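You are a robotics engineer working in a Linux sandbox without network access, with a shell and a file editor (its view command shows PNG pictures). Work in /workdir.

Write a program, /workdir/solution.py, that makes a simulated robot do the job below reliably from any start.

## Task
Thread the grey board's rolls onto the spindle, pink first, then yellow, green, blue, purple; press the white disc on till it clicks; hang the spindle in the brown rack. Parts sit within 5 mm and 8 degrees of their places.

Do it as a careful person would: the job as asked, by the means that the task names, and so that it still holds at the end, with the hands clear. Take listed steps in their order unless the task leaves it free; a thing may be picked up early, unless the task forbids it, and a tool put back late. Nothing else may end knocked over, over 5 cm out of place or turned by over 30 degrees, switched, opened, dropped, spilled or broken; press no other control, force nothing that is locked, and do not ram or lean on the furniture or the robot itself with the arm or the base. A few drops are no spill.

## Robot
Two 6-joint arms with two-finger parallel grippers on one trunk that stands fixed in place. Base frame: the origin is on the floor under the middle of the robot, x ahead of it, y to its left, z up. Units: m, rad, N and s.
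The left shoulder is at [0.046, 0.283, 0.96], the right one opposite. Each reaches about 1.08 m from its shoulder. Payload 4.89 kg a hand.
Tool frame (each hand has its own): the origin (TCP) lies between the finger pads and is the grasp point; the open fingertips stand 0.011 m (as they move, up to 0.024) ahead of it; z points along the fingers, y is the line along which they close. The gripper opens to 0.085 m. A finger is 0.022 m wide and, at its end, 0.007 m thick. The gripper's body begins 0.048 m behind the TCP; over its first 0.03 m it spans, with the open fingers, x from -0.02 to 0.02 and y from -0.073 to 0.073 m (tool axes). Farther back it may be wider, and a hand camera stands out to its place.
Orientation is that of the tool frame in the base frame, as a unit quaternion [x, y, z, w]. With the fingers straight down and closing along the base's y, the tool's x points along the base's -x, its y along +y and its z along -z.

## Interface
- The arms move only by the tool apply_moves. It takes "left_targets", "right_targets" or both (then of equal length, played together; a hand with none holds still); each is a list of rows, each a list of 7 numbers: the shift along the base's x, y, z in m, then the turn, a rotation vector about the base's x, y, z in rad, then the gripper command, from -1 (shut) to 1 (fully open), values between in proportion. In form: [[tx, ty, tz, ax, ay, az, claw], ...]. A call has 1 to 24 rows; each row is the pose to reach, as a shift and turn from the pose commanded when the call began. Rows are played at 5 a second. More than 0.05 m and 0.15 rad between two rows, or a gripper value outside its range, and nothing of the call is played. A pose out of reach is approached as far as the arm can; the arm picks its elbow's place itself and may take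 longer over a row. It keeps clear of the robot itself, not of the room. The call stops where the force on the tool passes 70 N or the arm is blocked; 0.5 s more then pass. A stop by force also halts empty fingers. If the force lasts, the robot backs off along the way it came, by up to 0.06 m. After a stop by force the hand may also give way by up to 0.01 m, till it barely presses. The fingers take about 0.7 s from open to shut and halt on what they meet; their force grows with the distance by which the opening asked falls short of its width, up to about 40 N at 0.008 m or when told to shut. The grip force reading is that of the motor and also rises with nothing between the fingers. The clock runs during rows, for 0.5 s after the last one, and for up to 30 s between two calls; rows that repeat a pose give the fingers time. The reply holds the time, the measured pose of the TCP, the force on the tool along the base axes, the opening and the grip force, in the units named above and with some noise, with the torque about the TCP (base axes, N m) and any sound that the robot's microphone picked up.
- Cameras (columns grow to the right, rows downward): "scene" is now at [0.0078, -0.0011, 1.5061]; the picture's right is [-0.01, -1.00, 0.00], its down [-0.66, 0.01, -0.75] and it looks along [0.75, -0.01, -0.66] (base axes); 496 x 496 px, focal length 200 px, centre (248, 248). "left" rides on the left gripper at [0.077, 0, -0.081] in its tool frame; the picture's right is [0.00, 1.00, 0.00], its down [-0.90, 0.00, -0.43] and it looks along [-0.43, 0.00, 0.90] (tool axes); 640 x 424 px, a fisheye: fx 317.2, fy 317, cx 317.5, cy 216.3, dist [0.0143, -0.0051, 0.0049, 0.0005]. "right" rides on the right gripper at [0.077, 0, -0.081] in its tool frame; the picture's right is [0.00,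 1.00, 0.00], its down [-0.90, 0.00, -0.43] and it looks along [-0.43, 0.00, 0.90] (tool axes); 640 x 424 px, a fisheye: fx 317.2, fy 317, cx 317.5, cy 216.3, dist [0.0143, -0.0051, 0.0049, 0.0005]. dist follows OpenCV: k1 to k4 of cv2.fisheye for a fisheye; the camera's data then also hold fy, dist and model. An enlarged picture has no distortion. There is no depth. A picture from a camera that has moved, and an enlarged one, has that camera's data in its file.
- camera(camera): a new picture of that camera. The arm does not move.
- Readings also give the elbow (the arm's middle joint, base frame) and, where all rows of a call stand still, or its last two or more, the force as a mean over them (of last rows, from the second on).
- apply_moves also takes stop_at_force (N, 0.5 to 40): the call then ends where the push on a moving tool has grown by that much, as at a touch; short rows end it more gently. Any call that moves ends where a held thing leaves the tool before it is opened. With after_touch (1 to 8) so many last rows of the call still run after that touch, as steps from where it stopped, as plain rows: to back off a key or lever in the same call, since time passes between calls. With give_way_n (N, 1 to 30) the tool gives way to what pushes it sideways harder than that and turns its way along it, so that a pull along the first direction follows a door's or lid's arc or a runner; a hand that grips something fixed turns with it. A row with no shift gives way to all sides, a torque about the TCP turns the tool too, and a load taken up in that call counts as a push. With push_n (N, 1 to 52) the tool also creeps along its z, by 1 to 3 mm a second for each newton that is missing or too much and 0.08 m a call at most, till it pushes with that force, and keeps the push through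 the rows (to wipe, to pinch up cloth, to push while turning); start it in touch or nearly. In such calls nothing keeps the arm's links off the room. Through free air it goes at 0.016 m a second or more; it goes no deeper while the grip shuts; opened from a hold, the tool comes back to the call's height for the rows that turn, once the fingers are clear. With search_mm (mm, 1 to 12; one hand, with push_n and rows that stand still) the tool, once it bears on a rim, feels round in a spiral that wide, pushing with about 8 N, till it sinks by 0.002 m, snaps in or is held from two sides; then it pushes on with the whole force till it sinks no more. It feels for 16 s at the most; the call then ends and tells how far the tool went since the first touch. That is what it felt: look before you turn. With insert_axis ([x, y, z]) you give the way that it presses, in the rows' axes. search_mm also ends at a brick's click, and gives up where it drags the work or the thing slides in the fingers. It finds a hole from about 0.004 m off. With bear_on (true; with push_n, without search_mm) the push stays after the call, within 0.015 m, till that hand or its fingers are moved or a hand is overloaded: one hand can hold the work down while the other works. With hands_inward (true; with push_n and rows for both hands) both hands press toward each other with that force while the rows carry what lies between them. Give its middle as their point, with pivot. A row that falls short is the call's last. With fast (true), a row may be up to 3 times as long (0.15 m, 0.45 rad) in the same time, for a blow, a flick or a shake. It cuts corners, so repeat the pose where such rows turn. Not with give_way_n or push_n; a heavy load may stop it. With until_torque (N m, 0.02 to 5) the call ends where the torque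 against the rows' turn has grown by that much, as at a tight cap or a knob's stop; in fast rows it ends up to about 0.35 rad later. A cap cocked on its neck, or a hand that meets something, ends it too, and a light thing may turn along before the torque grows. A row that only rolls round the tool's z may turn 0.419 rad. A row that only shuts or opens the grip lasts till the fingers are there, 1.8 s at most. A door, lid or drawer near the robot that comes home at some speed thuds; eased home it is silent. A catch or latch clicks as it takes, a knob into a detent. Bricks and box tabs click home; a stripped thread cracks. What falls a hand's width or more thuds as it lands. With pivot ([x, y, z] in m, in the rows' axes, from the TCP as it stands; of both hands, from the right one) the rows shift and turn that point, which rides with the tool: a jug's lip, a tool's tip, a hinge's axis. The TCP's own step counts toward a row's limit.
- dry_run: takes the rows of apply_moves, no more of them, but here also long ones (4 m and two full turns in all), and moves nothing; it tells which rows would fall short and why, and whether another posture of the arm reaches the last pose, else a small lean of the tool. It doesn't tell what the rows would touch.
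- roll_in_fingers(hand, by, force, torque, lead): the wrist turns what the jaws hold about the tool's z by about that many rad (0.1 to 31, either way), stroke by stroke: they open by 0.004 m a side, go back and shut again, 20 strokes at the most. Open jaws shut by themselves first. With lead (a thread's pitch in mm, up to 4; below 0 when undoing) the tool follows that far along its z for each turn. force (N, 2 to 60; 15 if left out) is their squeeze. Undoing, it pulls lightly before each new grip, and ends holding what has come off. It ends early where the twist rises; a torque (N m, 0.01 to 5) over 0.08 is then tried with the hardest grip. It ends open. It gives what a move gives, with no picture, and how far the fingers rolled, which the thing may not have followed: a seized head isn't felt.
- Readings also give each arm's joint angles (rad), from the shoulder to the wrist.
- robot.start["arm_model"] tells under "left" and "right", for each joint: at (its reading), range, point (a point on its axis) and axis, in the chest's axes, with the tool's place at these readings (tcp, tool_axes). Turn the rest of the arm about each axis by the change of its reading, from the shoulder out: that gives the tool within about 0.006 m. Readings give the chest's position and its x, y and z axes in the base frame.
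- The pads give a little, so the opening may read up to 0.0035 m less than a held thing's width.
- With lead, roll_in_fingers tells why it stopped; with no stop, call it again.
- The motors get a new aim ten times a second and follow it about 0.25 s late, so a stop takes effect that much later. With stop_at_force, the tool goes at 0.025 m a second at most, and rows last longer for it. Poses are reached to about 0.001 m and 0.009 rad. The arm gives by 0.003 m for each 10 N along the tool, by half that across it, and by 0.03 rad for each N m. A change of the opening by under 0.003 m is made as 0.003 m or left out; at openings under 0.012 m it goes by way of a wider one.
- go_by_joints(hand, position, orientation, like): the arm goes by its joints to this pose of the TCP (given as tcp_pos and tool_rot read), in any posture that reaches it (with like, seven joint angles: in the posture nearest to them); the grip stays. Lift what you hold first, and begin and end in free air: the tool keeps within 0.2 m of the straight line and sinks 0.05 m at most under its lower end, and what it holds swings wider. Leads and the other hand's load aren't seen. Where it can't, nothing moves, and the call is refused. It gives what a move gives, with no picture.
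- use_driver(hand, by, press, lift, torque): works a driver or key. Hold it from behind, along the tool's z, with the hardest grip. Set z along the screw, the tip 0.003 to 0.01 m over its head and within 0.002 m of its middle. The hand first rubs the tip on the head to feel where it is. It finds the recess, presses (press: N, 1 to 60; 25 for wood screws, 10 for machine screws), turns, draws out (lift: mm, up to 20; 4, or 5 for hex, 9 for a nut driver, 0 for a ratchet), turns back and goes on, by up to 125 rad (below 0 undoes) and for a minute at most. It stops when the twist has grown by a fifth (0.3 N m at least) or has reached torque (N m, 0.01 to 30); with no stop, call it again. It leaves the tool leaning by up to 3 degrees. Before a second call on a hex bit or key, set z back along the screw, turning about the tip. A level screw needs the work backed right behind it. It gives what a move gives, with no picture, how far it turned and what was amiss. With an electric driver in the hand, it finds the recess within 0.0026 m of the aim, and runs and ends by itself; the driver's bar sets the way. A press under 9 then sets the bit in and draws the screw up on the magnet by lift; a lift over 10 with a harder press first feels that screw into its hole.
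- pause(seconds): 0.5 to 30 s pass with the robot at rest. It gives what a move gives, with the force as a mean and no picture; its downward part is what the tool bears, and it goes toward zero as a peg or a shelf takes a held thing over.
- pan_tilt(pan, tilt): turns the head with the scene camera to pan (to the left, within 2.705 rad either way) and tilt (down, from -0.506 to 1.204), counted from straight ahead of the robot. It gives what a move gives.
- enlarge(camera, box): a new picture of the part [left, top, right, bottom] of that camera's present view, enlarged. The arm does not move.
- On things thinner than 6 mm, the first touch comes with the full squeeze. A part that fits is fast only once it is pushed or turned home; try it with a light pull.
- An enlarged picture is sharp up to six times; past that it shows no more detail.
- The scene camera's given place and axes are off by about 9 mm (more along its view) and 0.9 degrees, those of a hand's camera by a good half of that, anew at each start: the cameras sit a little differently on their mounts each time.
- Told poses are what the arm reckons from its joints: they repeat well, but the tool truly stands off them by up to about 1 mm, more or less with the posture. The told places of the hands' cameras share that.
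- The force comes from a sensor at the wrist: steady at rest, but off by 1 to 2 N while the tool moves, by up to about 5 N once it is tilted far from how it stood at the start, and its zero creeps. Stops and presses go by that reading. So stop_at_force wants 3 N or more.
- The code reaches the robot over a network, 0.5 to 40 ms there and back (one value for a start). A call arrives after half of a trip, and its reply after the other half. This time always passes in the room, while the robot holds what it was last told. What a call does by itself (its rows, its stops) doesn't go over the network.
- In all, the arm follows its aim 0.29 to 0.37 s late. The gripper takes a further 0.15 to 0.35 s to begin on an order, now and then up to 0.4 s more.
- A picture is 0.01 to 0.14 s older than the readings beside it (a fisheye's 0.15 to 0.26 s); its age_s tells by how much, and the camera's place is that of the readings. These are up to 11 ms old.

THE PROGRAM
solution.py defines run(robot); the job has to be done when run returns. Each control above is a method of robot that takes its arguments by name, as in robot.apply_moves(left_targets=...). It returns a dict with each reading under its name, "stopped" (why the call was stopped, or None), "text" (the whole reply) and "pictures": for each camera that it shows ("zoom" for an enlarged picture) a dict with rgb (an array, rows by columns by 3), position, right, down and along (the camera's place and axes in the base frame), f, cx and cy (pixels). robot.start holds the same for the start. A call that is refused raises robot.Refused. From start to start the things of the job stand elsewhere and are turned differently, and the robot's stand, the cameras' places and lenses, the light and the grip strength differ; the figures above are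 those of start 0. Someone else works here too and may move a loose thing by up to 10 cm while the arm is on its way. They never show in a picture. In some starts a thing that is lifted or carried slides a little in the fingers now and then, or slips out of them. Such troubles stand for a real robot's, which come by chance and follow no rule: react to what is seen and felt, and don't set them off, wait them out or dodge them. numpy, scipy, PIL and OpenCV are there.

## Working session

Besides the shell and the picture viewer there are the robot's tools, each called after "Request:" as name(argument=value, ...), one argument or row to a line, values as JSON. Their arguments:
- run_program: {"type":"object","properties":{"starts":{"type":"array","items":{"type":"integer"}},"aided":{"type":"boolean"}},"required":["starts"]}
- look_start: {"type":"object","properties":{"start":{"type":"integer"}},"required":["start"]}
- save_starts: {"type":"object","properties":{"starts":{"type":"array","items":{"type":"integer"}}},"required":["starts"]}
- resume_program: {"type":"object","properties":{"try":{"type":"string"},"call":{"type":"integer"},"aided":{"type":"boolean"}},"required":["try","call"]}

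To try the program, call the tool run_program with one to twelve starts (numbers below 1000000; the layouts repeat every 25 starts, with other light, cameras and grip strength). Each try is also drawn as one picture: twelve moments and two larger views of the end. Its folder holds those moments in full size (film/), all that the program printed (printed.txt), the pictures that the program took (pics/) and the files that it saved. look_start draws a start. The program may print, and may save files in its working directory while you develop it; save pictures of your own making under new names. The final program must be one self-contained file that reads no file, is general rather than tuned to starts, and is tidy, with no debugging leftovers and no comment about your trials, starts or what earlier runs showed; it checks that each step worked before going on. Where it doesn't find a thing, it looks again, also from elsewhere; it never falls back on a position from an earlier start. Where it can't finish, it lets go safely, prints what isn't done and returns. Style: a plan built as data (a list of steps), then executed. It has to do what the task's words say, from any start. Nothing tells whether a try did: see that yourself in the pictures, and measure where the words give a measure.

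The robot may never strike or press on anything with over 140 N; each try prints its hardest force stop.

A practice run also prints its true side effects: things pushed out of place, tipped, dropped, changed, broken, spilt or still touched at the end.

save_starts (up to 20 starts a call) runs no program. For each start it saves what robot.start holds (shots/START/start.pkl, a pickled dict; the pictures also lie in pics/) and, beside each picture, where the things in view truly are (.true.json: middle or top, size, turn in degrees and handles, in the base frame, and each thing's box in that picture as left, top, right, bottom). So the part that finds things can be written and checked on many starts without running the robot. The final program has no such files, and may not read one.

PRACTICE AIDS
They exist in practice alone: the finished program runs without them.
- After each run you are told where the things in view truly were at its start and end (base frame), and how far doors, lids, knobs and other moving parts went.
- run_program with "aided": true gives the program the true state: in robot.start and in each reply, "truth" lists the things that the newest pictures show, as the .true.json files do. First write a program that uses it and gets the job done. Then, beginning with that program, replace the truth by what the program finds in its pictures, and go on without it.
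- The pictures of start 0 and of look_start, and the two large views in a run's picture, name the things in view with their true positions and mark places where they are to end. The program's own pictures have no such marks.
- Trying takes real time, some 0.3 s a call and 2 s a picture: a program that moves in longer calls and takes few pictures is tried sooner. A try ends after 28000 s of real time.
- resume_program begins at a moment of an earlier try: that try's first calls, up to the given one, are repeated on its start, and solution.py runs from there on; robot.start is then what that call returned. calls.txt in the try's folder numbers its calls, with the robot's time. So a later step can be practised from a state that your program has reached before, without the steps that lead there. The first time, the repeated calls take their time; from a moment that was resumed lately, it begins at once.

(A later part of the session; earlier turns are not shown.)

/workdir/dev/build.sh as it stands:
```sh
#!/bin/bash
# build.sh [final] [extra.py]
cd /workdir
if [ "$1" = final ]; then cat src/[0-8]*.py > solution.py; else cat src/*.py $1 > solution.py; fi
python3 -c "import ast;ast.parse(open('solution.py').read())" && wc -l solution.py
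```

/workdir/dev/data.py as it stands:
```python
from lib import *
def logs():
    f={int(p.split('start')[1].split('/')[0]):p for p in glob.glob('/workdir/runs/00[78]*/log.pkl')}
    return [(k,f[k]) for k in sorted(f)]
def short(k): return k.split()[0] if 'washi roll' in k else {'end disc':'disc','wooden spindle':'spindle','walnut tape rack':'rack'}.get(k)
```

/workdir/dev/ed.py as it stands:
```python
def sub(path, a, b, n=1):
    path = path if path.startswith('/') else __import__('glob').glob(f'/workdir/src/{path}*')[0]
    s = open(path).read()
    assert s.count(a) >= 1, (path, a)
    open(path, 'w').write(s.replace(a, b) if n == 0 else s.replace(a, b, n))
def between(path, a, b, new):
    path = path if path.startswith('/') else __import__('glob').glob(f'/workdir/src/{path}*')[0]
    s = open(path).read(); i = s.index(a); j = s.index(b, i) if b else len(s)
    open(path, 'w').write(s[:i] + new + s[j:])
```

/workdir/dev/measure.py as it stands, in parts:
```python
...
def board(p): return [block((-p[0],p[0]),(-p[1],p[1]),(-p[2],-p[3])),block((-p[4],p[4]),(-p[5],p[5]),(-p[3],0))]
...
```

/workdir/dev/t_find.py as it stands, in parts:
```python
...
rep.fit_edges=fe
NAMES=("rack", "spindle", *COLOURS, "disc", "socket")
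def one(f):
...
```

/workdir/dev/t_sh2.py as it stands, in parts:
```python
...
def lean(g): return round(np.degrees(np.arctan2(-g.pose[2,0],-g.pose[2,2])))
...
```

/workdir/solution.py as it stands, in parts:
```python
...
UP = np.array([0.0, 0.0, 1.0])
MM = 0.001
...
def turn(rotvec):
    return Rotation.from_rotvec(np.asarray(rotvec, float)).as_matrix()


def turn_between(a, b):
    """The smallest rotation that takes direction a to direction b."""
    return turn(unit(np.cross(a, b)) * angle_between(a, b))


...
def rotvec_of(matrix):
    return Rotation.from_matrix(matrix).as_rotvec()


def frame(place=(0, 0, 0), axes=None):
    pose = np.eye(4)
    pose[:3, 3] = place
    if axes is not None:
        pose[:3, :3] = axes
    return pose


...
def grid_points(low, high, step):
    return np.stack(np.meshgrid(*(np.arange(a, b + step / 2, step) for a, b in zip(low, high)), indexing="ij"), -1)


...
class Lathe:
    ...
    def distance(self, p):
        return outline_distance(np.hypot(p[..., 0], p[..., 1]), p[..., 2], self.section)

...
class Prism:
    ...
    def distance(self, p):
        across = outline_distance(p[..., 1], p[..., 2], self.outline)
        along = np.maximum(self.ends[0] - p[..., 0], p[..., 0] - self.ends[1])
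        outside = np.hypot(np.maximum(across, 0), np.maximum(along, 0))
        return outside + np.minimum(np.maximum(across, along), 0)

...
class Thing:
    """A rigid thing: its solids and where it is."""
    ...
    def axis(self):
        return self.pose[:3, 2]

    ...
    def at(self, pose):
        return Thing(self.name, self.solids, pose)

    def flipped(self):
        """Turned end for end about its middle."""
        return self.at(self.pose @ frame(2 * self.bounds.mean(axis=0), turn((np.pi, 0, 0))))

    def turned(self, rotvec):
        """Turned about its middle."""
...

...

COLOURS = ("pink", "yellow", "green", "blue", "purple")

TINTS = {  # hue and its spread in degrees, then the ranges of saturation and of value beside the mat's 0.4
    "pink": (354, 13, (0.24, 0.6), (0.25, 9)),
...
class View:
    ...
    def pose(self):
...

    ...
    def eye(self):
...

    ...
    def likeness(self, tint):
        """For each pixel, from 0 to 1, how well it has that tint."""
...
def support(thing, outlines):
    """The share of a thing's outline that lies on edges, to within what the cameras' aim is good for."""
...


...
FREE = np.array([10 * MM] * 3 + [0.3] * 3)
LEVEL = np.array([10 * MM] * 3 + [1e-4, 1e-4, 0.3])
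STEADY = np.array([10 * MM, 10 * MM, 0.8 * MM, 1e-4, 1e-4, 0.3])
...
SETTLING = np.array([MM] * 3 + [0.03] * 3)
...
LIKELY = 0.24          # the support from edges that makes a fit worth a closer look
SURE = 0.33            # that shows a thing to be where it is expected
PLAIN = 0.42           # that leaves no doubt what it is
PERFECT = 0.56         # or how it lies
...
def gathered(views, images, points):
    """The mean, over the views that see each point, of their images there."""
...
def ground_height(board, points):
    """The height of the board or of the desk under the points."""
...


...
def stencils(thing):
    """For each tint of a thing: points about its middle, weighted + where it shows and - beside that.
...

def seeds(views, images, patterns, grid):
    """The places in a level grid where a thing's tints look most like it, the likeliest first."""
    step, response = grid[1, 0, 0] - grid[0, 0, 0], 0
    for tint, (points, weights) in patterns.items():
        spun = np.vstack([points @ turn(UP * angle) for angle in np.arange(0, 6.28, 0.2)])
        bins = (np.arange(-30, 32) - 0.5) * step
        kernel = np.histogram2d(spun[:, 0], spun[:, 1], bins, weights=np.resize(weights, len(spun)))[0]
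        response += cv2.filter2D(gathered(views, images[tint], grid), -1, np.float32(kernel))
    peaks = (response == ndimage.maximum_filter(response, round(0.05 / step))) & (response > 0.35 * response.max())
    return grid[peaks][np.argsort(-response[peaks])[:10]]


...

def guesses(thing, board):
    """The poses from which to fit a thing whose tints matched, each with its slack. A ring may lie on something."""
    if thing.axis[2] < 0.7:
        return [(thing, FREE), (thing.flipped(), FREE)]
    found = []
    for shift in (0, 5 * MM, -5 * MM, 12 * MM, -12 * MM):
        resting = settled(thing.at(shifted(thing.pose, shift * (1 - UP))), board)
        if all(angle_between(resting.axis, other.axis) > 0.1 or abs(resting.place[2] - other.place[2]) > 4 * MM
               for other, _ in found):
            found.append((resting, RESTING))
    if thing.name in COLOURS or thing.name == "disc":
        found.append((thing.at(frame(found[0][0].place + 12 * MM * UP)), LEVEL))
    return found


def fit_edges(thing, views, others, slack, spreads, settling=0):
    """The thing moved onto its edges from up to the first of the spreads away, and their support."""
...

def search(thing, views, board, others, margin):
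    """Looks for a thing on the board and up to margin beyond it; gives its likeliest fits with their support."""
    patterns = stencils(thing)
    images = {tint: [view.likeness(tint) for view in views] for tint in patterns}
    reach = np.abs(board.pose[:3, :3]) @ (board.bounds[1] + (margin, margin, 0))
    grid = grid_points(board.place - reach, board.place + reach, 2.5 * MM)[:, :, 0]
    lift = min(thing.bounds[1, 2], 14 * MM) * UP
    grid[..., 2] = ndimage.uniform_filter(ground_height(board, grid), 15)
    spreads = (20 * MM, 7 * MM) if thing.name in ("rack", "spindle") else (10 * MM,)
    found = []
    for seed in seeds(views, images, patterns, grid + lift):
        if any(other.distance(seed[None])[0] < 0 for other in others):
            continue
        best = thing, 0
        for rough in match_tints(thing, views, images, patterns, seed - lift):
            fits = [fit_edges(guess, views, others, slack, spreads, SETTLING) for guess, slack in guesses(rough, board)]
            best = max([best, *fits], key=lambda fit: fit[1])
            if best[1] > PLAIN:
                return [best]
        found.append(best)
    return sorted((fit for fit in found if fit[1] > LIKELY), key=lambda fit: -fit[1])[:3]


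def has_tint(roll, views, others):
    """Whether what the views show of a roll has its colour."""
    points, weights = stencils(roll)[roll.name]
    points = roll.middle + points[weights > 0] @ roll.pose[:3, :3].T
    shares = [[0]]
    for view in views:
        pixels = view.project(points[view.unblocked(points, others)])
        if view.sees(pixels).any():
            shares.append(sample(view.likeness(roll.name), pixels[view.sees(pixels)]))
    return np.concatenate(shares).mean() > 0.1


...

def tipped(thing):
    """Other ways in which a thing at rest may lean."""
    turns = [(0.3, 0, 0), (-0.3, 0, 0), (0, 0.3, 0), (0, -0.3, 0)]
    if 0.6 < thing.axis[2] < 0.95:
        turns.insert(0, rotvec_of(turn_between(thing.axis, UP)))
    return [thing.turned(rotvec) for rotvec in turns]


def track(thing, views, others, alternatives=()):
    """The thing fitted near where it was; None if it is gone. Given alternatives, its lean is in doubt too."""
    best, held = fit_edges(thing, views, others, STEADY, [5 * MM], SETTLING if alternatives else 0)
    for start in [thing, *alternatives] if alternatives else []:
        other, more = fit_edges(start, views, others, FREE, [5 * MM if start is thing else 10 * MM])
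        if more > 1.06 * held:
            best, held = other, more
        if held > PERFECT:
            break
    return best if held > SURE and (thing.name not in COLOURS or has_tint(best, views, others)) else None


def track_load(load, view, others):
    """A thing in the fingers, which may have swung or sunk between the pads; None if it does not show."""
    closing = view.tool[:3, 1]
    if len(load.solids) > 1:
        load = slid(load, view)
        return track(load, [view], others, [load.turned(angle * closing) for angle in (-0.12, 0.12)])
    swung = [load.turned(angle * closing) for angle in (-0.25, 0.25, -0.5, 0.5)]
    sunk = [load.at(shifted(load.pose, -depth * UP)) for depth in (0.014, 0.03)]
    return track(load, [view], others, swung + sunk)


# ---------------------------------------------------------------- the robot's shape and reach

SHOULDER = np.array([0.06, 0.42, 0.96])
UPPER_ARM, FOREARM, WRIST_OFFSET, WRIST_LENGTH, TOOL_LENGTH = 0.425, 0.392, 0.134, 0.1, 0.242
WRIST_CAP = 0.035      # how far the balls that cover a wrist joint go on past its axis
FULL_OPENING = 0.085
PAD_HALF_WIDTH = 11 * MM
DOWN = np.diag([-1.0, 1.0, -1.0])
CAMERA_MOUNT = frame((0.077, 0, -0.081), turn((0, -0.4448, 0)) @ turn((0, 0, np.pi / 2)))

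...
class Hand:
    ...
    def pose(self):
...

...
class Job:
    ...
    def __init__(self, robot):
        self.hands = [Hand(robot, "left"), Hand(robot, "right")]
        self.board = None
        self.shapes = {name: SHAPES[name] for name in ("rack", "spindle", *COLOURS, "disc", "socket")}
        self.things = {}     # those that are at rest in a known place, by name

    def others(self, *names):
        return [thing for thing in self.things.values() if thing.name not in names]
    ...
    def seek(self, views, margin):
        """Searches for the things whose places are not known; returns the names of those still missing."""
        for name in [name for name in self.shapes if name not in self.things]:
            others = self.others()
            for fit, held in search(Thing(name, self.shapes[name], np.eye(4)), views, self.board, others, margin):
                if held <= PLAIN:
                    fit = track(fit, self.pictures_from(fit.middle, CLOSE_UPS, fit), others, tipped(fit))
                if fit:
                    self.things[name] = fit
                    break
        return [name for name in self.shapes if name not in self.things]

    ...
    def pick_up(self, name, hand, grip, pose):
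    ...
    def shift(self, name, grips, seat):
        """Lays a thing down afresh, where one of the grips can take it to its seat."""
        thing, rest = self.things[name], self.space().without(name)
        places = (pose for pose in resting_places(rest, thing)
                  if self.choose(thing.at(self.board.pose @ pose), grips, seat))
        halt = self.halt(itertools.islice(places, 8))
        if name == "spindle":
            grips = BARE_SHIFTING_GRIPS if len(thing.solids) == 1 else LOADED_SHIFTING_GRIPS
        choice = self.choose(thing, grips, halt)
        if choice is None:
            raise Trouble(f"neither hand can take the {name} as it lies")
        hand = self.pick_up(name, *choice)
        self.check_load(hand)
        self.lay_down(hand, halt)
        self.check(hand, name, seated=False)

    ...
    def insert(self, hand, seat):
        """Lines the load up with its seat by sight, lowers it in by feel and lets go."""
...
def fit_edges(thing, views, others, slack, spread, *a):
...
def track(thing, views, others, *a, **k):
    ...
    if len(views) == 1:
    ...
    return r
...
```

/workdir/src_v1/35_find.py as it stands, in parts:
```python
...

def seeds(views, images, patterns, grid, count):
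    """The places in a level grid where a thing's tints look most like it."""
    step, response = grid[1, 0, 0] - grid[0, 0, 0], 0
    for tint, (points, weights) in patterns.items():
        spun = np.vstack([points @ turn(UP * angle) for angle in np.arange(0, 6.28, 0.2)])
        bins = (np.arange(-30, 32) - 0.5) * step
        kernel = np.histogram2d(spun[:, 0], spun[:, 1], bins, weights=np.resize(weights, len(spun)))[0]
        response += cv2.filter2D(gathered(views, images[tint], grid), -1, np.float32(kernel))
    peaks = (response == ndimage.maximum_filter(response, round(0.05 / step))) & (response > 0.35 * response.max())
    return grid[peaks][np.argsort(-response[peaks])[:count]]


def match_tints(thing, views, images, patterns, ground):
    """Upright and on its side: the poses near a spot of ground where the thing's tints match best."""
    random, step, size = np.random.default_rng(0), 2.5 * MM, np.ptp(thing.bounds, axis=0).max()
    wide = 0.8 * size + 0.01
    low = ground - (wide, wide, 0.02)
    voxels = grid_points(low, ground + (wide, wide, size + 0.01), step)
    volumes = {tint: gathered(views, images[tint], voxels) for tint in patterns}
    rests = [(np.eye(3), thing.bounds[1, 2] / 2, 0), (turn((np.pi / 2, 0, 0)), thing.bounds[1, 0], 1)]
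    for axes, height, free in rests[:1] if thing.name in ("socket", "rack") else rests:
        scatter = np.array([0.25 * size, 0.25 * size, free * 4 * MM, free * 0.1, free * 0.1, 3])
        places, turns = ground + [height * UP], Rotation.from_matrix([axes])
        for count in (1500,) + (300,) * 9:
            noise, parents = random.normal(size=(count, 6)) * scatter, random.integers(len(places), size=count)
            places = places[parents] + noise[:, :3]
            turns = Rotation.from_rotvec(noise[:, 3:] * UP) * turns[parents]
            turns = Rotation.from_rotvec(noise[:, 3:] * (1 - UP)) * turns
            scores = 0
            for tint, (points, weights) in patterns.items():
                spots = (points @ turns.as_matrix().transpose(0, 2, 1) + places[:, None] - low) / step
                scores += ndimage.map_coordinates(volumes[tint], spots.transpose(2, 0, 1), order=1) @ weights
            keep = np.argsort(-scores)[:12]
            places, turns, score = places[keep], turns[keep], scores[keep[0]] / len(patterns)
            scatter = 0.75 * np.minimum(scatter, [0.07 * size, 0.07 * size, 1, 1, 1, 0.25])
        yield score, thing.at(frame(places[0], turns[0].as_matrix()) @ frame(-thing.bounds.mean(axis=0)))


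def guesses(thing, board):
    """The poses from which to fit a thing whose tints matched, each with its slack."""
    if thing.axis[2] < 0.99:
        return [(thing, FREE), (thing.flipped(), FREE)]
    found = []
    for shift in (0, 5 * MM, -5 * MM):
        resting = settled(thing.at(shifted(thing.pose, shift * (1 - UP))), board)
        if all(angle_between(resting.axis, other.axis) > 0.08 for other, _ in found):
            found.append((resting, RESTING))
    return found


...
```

```bash
cd /workdir; export OMP_NUM_THREADS=1 OPENBLAS_NUM_THREADS=1; cp -r src src_v2; python3 - <<'E'
import sys; sys.path.insert(0,'dev')
from ed import *
between('35','def seeds(','def guesses(','''def seeds(views, images, patterns, grid, count):
    """The places in a stack of level grids where a thing's tints look most like it, the likeliest first."""
    step, response = grid[1, 0, 0, 0] - grid[0, 0, 0, 0], 0
    for tint, (points, weights) in patterns.items():
        spun = np.vstack([points @ turn(UP * angle) for angle in np.arange(0, 6.28, 0.2)])
        bins = (np.arange(-30, 32) - 0.5) * step
        kernel = np.histogram2d(spun[:, 0], spun[:, 1], bins, weights=np.resize(weights, len(spun)))[0]
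        response += np.atleast_3d(cv2.filter2D(gathered(views, images[tint], grid), -1, np.float32(kernel)))
    peaks = (response == ndimage.maximum_filter(response, round(0.05 / step))) & (response > 0.35 * response.max())
    return grid[peaks][np.argsort(-response[peaks])[:count]]


def match_tints(thing, views, images, patterns, spot, rests):
    """For each rest (its axes, the height of the middle, its play): the pose near a spot that the tints fit best."""
    random, step, size = np.random.default_rng(0), 2.5 * MM, np.ptp(thing.bounds, axis=0).max()
    wide = 0.8 * size + 0.01
    low, high = spot - (wide, wide, wide - min(rest[1] for rest in rests)), spot + (wide, wide, size + 0.01)
    volumes = {tint: gathered(views, images[tint], grid_points(low, high, step)) for tint in patterns}
    for axes, height, play in rests:
        scatter = np.array([0.2 * size, 0.2 * size, min(play * 0.04, 0.2 * size), play, play, 3])
        places, turns = spot + [height * UP], Rotation.from_matrix([axes])
        for count in (3000,) + (400,) * 9:
            noise, parents = random.normal(size=(count, 6)) * scatter, random.integers(len(places), size=count)
            places = places[parents] + noise[:, :3]
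            turns = Rotation.from_rotvec(noise[:, 3:] * UP) * turns[parents]
            turns = Rotation.from_rotvec(noise[:, 3:] * (1 - UP)) * turns
            scores = 0
            for tint, (points, weights) in patterns.items():
                spots = (points @ turns.as_matrix().transpose(0, 2, 1) + places[:, None] - low) / step
                scores += ndimage.map_coordinates(volumes[tint], spots.transpose(2, 0, 1), order=1) @ weights
            keep = np.argsort(-scores)[:20]
            places, turns, score = places[keep], turns[keep], scores[keep[0]] / len(patterns)
            scatter = 0.78 * np.minimum(scatter, [0.07 * size] * 3 + [0.25] * 3)
        rough = thing.at(frame(places[0], turns[0].as_matrix()) @ frame(-thing.bounds.mean(axis=0)))
        if score > 0.1:
            yield from (rough.turned(yaw * UP) for yaw in ((0,) if thing.is_round else (0, 0.2, -0.2, 0.4, -0.4)))


''')
sub('35','''    if thing.name in COLOURS or thing.name == "disc":
        found.append((thing.at(frame(found[0][0].place + 12 * MM * UP)), LEVEL))
''','')
sub('35',' each with its slack. A ring may lie on something."""',' each with its slack."""')
between('35','def search(','def has_tint','''def tipped(thing):
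    """Other ways in which a thing at rest may lean."""
    turns = [(0.3, 0, 0), (-0.3, 0, 0), (0, 0.3, 0), (0, -0.3, 0)]
    if 0.6 < thing.axis[2] < 0.95:
        turns.insert(0, rotvec_of(turn_between(thing.axis, UP)))
    return [thing.turned(rotvec) for rotvec in turns]


def tumbled(thing):
    """The ways in which a thing may lie after a fall, where little more than its place is known."""
    if thing.name not in RINGS:
        return tipped(thing) + [thing.flipped()] * (thing.name == "spindle")
    upright = thing.at(frame(thing.middle - thing.bounds.mean(axis=0)))
    return [upright.turned(turn(UP * bearing) @ (tilt, 0, 0))
            for tilt, count in ((0, 1), (0.4, 6), (0.8, 10), (1.2, 12), (np.pi / 2, 13))
            for bearing in np.arange(count) * 2 * np.pi / count]


def best_fit(thing, views, others, alternatives=()):
    """The thing fitted near where it was, and its support. Given alternatives, its lean is in doubt too."""
    best, held = fit_edges(thing, views, others, STEADY, [5 * MM], SETTLING if alternatives else 0)
    for start in [thing, *alternatives] if alternatives else []:
        other, more = fit_edges(start, views, others, FREE, [5 * MM if start is thing else 10 * MM])
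        if more > 1.06 * held:
            best, held = other, more
        if held > PERFECT:
            break
    return best, held


def candidates(thing, views, board, others, margin):
    """Fits of a thing with their support: on the ground up to margin beyond the board, then on top of things."""
    patterns = stencils(thing)
    images = {tint: [view.likeness(tint) for view in views] for tint in patterns}
    reach = np.abs(board.pose[:3, :3]) @ (board.bounds[1] + (margin, margin, 0))
    grid = grid_points(board.place - reach, board.place + reach, 2.5 * MM)[:, :, :1]
    lift = min(thing.bounds[1, 2], 14 * MM) * UP
    grid[..., 2] = ndimage.uniform_filter(ground_height(board, grid), 15)
    rests = [(np.eye(3), thing.bounds[1, 2] / 2, 0.04), (turn((np.pi / 2, 0, 0)), thing.bounds[1, 0], 0.1)]
    fixture = thing.name in ("socket", "rack")
    spreads = (20 * MM, 7 * MM) if thing.name in ("rack", "spindle") else (10 * MM,)
    spots = seeds(views, images, patterns, grid + lift, 10)
    for spot in spots[np.argsort(board.distance(spots) // 0.04, kind="stable")]:
        if all(other.distance(spot[None])[0] > 0 for other in others):
            for rough in match_tints(thing, views, images, patterns, spot - lift, rests[:1] if fixture else rests):
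                fits = [fit_edges(guess, views, others, slack, spreads, SETTLING) for guess, slack in guesses(rough, board)]
                yield max(fits, key=lambda fit: fit[1])
    for spot in [] if fixture else seeds(views, images, patterns, grid + lift + np.outer(range(10), 0.012 * UP), 4):
        for rough in match_tints(thing, views, images, patterns, spot, [(np.eye(3), 0, 1.2)]):
            yield best_fit(rough, views, others, tumbled(rough))


def search(thing, views, board, others, margin, hunch=None):
    """Looks for a thing, at last also where the hunch has it; gives its likeliest fits with their support."""
    found = []
    hunches = (best_fit(hunch, views, others, tipped(hunch)) for _ in range(hunch is not None))
    for fit, held in itertools.chain(candidates(thing, views, board, others, margin), hunches):
        if held > PLAIN:
            return [(fit, held)]
        found.append((fit, held))
    found.sort(key=lambda pair: -pair[1])
    return [(fit, held) for i, (fit, held) in enumerate(found) if held > LIKELY
            and all(np.linalg.norm(fit.middle - better.middle) > 0.015 for better, _ in found[:i])][:3]


''')
between('35','def tipped(thing):\n    """Other ways in which a thing at rest may lean."""\n    turns = [(0.3, 0, 0), (-0.3, 0, 0), (0, 0.3, 0), (0, -0.3, 0)]\n    if 0.6 < thing.axis[2] < 0.95:\n        turns.insert(0, rotvec_of(turn_between(thing.axis, UP)))\n    return [thing.turned(rotvec) for rotvec in turns]\n\n\ndef track(','def track_load','''def track(thing, views, others, alternatives=()):
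    """The thing fitted near where it was; None if it is gone."""
    fit, held = best_fit(thing, views, others, alternatives)
    return fit if held > SURE and (thing.name not in COLOURS or has_tint(fit, views, others)) else None


''')
sub('20','''COLOURS = ("pink", "yellow", "green", "blue", "purple")
''','''COLOURS = ("pink", "yellow", "green", "blue", "purple")
RINGS = (*COLOURS, "disc")
''')
sub('70','''            for fit, held in search(Thing(name, self.shapes[name], np.eye(4)), views, self.board, others, margin):''','''            thing = Thing(name, self.shapes[name], np.eye(4))
            for fit, held in search(thing, views, self.board, others, margin, self.meant.get(name)):''')
sub('70','others, tipped(fit))','others, tumbled(fit))')
sub('70','''        self.things = {}     # those that are at rest in a known place, by name
''','''        self.things = {}     # those that are at rest in a known place, by name
        self.meant = {}      # those that were picked up, each at the place where it was to go
''')
sub('70','''        hand = self.pick_up(name, *choice)
        self.insert(hand, seat)''','''        self.meant[name] = self.things[name].at(seat.host.pose @ seat.poses[0])
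        hand = self.pick_up(name, *choice)
        self.insert(hand, seat)''')
sub('70','"spindle", *COLOURS, "disc", "socket")','"spindle", *RINGS, "socket")')
E
dev/build.sh; grep -n 'def tipped\|def track' solution.py; cat dev/t_find.py | head -50
```

```text
1721 solution.py
678:def tipped(thing):
779:def track(thing, views, others, alternatives=()):
785:def track_load(load, view, others):
1664:def track(thing, views, others, *a, **k):
# t_find.py old | run-prefixes ; env ONLY=disc,socket
from rep import *
from data import logs, short
import rep
from multiprocessing import Pool
L=[]; _f=fit_edges
def fe(*a):
    r=_f(*a); L.append(r); return r
rep.fit_edges=fe
NAMES=("rack", "spindle", *COLOURS, "disc", "socket")
def one(f):
    t0=time.time(); C={'left':np.zeros(7),'right':np.zeros(7)}
    if f.endswith('log.pkl'):
        Lg,T=pickle.load(open(f,'rb')); T={short(n):t for n,t in T.items() if short(n)}
        V=[View(l['pic'],tool_of(l['pic'],l['pos']),C[l['hand']],l['w']) for l in Lg if l['tag']=='survey']
        b=None
    else:
        D=pickle.load(open(f,'rb')); V=[unpack(p,C) for p in [s for s in D['surveys'] if len(s)>=9][0]]; T=D['first']
    for h in C: calibrate_on_pads([v for v in V if v.correction is C[h]][:4])
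    b=find_board(V); calibrate(V,[b],[8,8,6,6,4,4,3,3,2,2,1.5,1,1])
    for v in V: v.balance(b)
    found=[]; res={}
    for n in os.environ.get('ONLY',','.join(NAMES)).split(','):
        L.clear(); t=(search(Thing(n,SHAPES[n],np.eye(4)),V,b,found,0.15 if n=='spindle' else .06) or [[None]])[0][0]
        tr=T.get(n)
        if t is None: res[n]=[max([h for _,h in L],default=0),0,99,99,99,99]; continue
        found.append(t); h=[h for x,h in L if x is t][0]
        e=(t.middle-tr['centre'])*1000 if tr else to_local(b.pose,t.place)*1000*np.sign(b.pose[0,0])-[20.5,75.3,0]
        res[n]=[h,max([h for x,h in L if np.linalg.norm(x.middle-t.middle)>.02],default=0),*e,np.degrees(np.arccos(abs(t.axis[2])))-(min(tr["tilt"],180-tr["tilt"]) if tr else 0)]
    return f.split('/')[-2],res,time.time()-t0
if __name__=='__main__':
    fs=[f for _,f in logs()] if sys.argv[1]=='old' else [f for a in sys.argv[1:] for f in sorted(glob.glob(f'/workdir/runs/{a}/dbg.pkl'))]
    with Pool(2) as p: R=p.map(one,fs,1)
    print('time',np.mean([r[2] for r in R]))
    for n in R[0][1]:
        A=np.array([r[1][n] for r in R]); bad=(np.abs(A[:,2:5]).max(1)>2.5)|(np.abs(A[:,5])>6); G=A[~bad] if (~bad).any() else A
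        print(n,'edge',G[:,0].min().round(2),np.median(G[:,0]).round(2),'rival',G[:,1].max().round(2),'err',G[:,2:].mean(0).round(1),G[:,2:].std(0).round(1))
        for r,a in zip(np.array([r[0] for r in R])[bad],A[bad][:8]): print('    BAD',r,a)
```

```bash
cd /workdir; wc -l src/*; cat src/00_head* src/10_* src/20_*
```

```text
   14 src/00_head.py
  192 src/10_geometry.py
   43 src/20_shapes.py
  210 src/30_vision.py
  336 src/35_find.py
  111 src/40_arm.py
  109 src/50_hand.py
  277 src/60_plan.py
  293 src/70_job.py
   39 src/80_run.py
   97 src/90_debug.py
 1721 total
"""Threads five tape rolls onto a spindle, presses its end disc on and hangs it in the rack."""

import contextlib
import functools
import itertools
from dataclasses import dataclass

import cv2
import numpy as np
from scipy import ndimage
from scipy.spatial import ConvexHull
from scipy.spatial.transform import Rotation


# ---------------------------------------------------------------- frames

UP = np.array([0.0, 0.0, 1.0])
MM = 0.001


def unit(v):
    v = np.asarray(v, float)
    return v / (np.linalg.norm(v, axis=-1, keepdims=True) + 1e-12)


def turn(rotvec):
    return Rotation.from_rotvec(np.asarray(rotvec, float)).as_matrix()


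def turn_between(a, b):
    """The smallest rotation that takes direction a to direction b."""
    return turn(unit(np.cross(a, b)) * angle_between(a, b))


def angle_between(a, b):
    return float(np.arctan2(np.linalg.norm(np.cross(a, b)), np.dot(a, b)))


def rotvec_of(matrix):
    return Rotation.from_matrix(matrix).as_rotvec()


def frame(place=(0, 0, 0), axes=None):
    pose = np.eye(4)
    pose[:3, 3] = place
    if axes is not None:
        pose[:3, :3] = axes
    return pose


def frame_along(place, axis):
    """A frame at place whose z is axis."""
    axis = unit(axis)
    side = unit(np.cross([0, 1, 0] if abs(axis[1]) < 0.9 else [1, 0, 0], axis))
    return frame(place, np.column_stack([side, np.cross(axis, side), axis]))


def inverse(pose):
    return frame(-pose[:3, :3].T @ pose[:3, 3], pose[:3, :3].T)


def shifted(pose, shift):
    return frame(pose[:3, 3] + shift, pose[:3, :3])


def nudged(pose, step):
    """The pose shifted by step[:3] and turned about its own origin by step[3:]."""
    return frame(pose[:3, 3] + step[:3], turn(step[3:]) @ pose[:3, :3])


def to_world(pose, points):
    return np.asarray(points) @ pose[:3, :3].T + pose[:3, 3]


def to_local(pose, points):
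    return (np.asarray(points) - pose[:3, 3]) @ pose[:3, :3]


def grid_points(low, high, step):
    return np.stack(np.meshgrid(*(np.arange(a, b + step / 2, step) for a, b in zip(low, high)), indexing="ij"), -1)


# ---------------------------------------------------------------- solids

def outline_distance(u, v, corners):
    """Signed distance of the points (u, v) from a polygon, negative inside."""
    nearest = np.full(np.shape(u), np.inf)
    inside = np.zeros(np.shape(u), bool)
    for (au, av), (bu, bv) in zip(corners, np.roll(corners, -1, 0)):
        du, dv, eu, ev = u - au, v - av, bu - au, bv - av
        t = np.clip((du * eu + dv * ev) / (eu * eu + ev * ev), 0, 1)
        nearest = np.minimum(nearest, (du - t * eu) ** 2 + (dv - t * ev) ** 2)
        if ev:
            inside ^= ((av > v) != (bv > v)) & (du < dv * eu / ev)
    return np.where(inside, -1, 1) * np.sqrt(nearest)


def line_samples(a, b, step):
    a, b = np.asarray(a, float), np.asarray(b, float)
    count = max(1, round(np.linalg.norm(b - a) / step))
    points = a + (b - a) * ((np.arange(count) + 0.5) / count)[:, None]
    return points, np.tile(unit(b - a), (count, 1))


class Lathe:
    """A solid turned about z, from its (radius, z) outline in mm. A loose one has play on its thing."""

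    def __init__(self, outline, tint=None, loose=False):
        self.outline, self.tint, self.loose = np.array(outline, float) * MM, tint, loose
        self.section = self.outline.copy()
        self.section[self.section[:, 0] == 0, 0] = -0.1
        (_, low), (radius, high) = self.outline.min(axis=0), self.outline.max(axis=0)
        self.bounds = np.array([(-radius, -radius, low), (radius, radius, high)])

    def distance(self, p):
        return outline_distance(np.hypot(p[..., 0], p[..., 1]), p[..., 2], self.section)

    def edges(self, eye, step):
        """Points and tangents of the rims, and of the silhouette as seen from eye."""
        bearing, away = np.arctan2(eye[1], eye[0]), np.hypot(eye[0], eye[1])
        for (r, z), (next_r, next_z) in zip(self.outline, np.roll(self.outline, -1, 0)):
            if r == 0:
                continue
            a = np.linspace(0, 2 * np.pi, max(16, round(6.28 * r / step)), endpoint=False)
            yield (np.column_stack([r * np.cos(a), r * np.sin(a), np.full_like(a, z)]),
                   np.column_stack([-np.sin(a), np.cos(a), np.zeros_like(a)]))
            if r == next_r and next_z > z and away > 1.2 * r:
                for a in bearing + np.arccos(r / away) * np.array([-1, 1]):
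                    x, y = r * np.cos(a), r * np.sin(a)
                    yield line_samples((x, y, z), (x, y, next_z), step)


class Prism:
    """A solid drawn along x between two ends, from its (y, z) outline in mm."""

    def __init__(self, outline, ends, tint=None):
        self.outline, self.tint, self.loose = np.array(outline, float) * MM, tint, False
        self.ends = np.array(sorted(ends), float) * MM
        self.bounds = np.column_stack([self.ends, [self.outline.min(axis=0), self.outline.max(axis=0)]])

    def distance(self, p):
        across = outline_distance(p[..., 1], p[..., 2], self.outline)
        along = np.maximum(self.ends[0] - p[..., 0], p[..., 0] - self.ends[1])
        outside = np.hypot(np.maximum(across, 0), np.maximum(along, 0))
        return outside + np.minimum(np.maximum(across, along), 0)

    def edges(self, eye, step):
        for a, b in zip(self.outline, np.roll(self.outline, -1, 0)):
            yield line_samples((self.ends[0], *a), (self.ends[1], *a), step)
            for x in self.ends:
                yield line_samples((x, *a), (x, *b), step)


def block(x, y, z, tint=None):
    """A box from its ranges in mm."""
    return Prism([(y[0], z[0]), (y[1], z[0]), (y[1], z[1]), (y[0], z[1])], x, tint)


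class Thing:
    """A rigid thing: its solids and where it is."""

    def __init__(self, name, solids, pose):
        self.name, self.solids, self.pose = name, solids, pose
        corners = np.vstack([solid.bounds for solid in solids])
        self.bounds = np.array([corners.min(axis=0), corners.max(axis=0)])
        self.is_round = all(isinstance(solid, Lathe) for solid in solids)

    @property
    def place(self):
        return self.pose[:3, 3]

    @property
    def axis(self):
        return self.pose[:3, 2]

    @property
    def middle(self):
        return to_world(self.pose, self.bounds.mean(axis=0))

    def at(self, pose):
        return Thing(self.name, self.solids, pose)

    def flipped(self):
        """Turned end for end about its middle."""
        return self.at(self.pose @ frame(2 * self.bounds.mean(axis=0), turn((np.pi, 0, 0))))

    def turned(self, rotvec):
        """Turned about its middle."""
        return self.at(frame(self.middle, turn(rotvec)) @ frame(-self.middle) @ self.pose)

    def distance(self, points, within=np.inf):
        """Signed distance from its surface; beyond within it is only a lower bound."""
        local = to_local(self.pose, points)
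        gaps = np.linalg.norm(local - np.clip(local, *self.bounds), axis=-1)
        near = gaps <= within
        if near.any():
            gaps[near] = np.min([solid.distance(local[near]) for solid in self.solids], axis=0)
        return gaps

    def edges(self, eye, step, loose=True):
        local_eye = to_local(self.pose, eye)
        found = [e for solid in self.solids if loose or not solid.loose for e in solid.edges(local_eye, step)]
        points, tangents = (np.concatenate(part) for part in zip(*found))
        return to_world(self.pose, points), tangents @ self.pose[:3, :3].T


# ---------------------------------------------------------------- the things of the job (mm)

COLOURS = ("pink", "yellow", "green", "blue", "purple")
RINGS = (*COLOURS, "disc")

TINTS = {  # hue and its spread in degrees, then the ranges of saturation and of value beside the mat's 0.4
    "pink": (354, 13, (0.24, 0.6), (0.25, 9)),
    "yellow": (44, 7, (0.62, 9), (0.25, 9)),
    "green": (112, 24, (0.28, 9), (0.12, 9)),
    "blue": (216, 14, (0.28, 9), (0.15, 9)),
    "purple": (284, 22, (0.24, 9), (0.15, 9)),
    "beech": (33, 6, (0.36, 0.66), (0.24, 9)),
    "walnut": (25, 7, (0.28, 0.75), (0.06, 0.48)),
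}

ROLL_WIDTH, ROLL_RADIUS, BARREL_RADIUS, FLANGE_RADIUS, DISC_RADIUS = 15 * MM, 21.5 * MM, 13.5 * MM, 19.5 * MM, 20 * MM
PIN_LENGTH, FLANGE_TOP, DISC_SEAT, SPINDLE_LENGTH = 11.8 * MM, 16 * MM, 94 * MM, 115 * MM
DISC_WIDTH, SOCKET_HEIGHT, HANG_HEIGHT, BOARD_THICKNESS = 9 * MM, 14 * MM, 46 * MM, 8.7 * MM


def roll_shape(colour, lift=0):
    face = (14.9, 16.55, 21.5)
    return Lathe([(r, lift) for r in face] + [(r, lift + 15) for r in reversed(face)], colour, loose=lift > 0)


def disc_shape(lift=0):
    return Lathe([(5.25, lift), (20, lift), (20, lift + 7.9), (19.1, lift + 9), (5.25, lift + 9)])


HALF_UPRIGHT = [(30, 12.3), (26, 41), (17.8, 65), (9, 65), (5.7, 58.6), (5.7, 41)]
UPRIGHT = HALF_UPRIGHT + [(-y, z) for y, z in reversed(HALF_UPRIGHT)]
SHAPES = {
    **{colour: [roll_shape(colour)] for colour in COLOURS},
    "disc": [disc_shape()],
    "socket": [Lathe([(5.5, 0), (26, 0), (26, 13), (25, 14), (5.5, 14)])],
    "spindle": [Lathe([(0, 0), (4, 0), (5, 1), (5, 11.8), (19.5, 11.8), (19.5, 16), (13.5, 16), (13.5, 92),
                       (11.4, 94), (5, 94), (5, 113.8), (3.9, 115), (0, 115)], "beech")],
    "rack": [block((-62.5, 62.5), (-36, 36), (0, 12.3), "walnut"),
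             Prism(UPRIGHT, (47, 56.5), "walnut"), Prism(UPRIGHT, (-47, -56.5), "walnut")],
    "board": [block((-117.5, 117.5), (-290, 290), (-8.7, -1.3)), block((-113.5, 113.5), (-286, 286), (-1.3, 0))],
}
```

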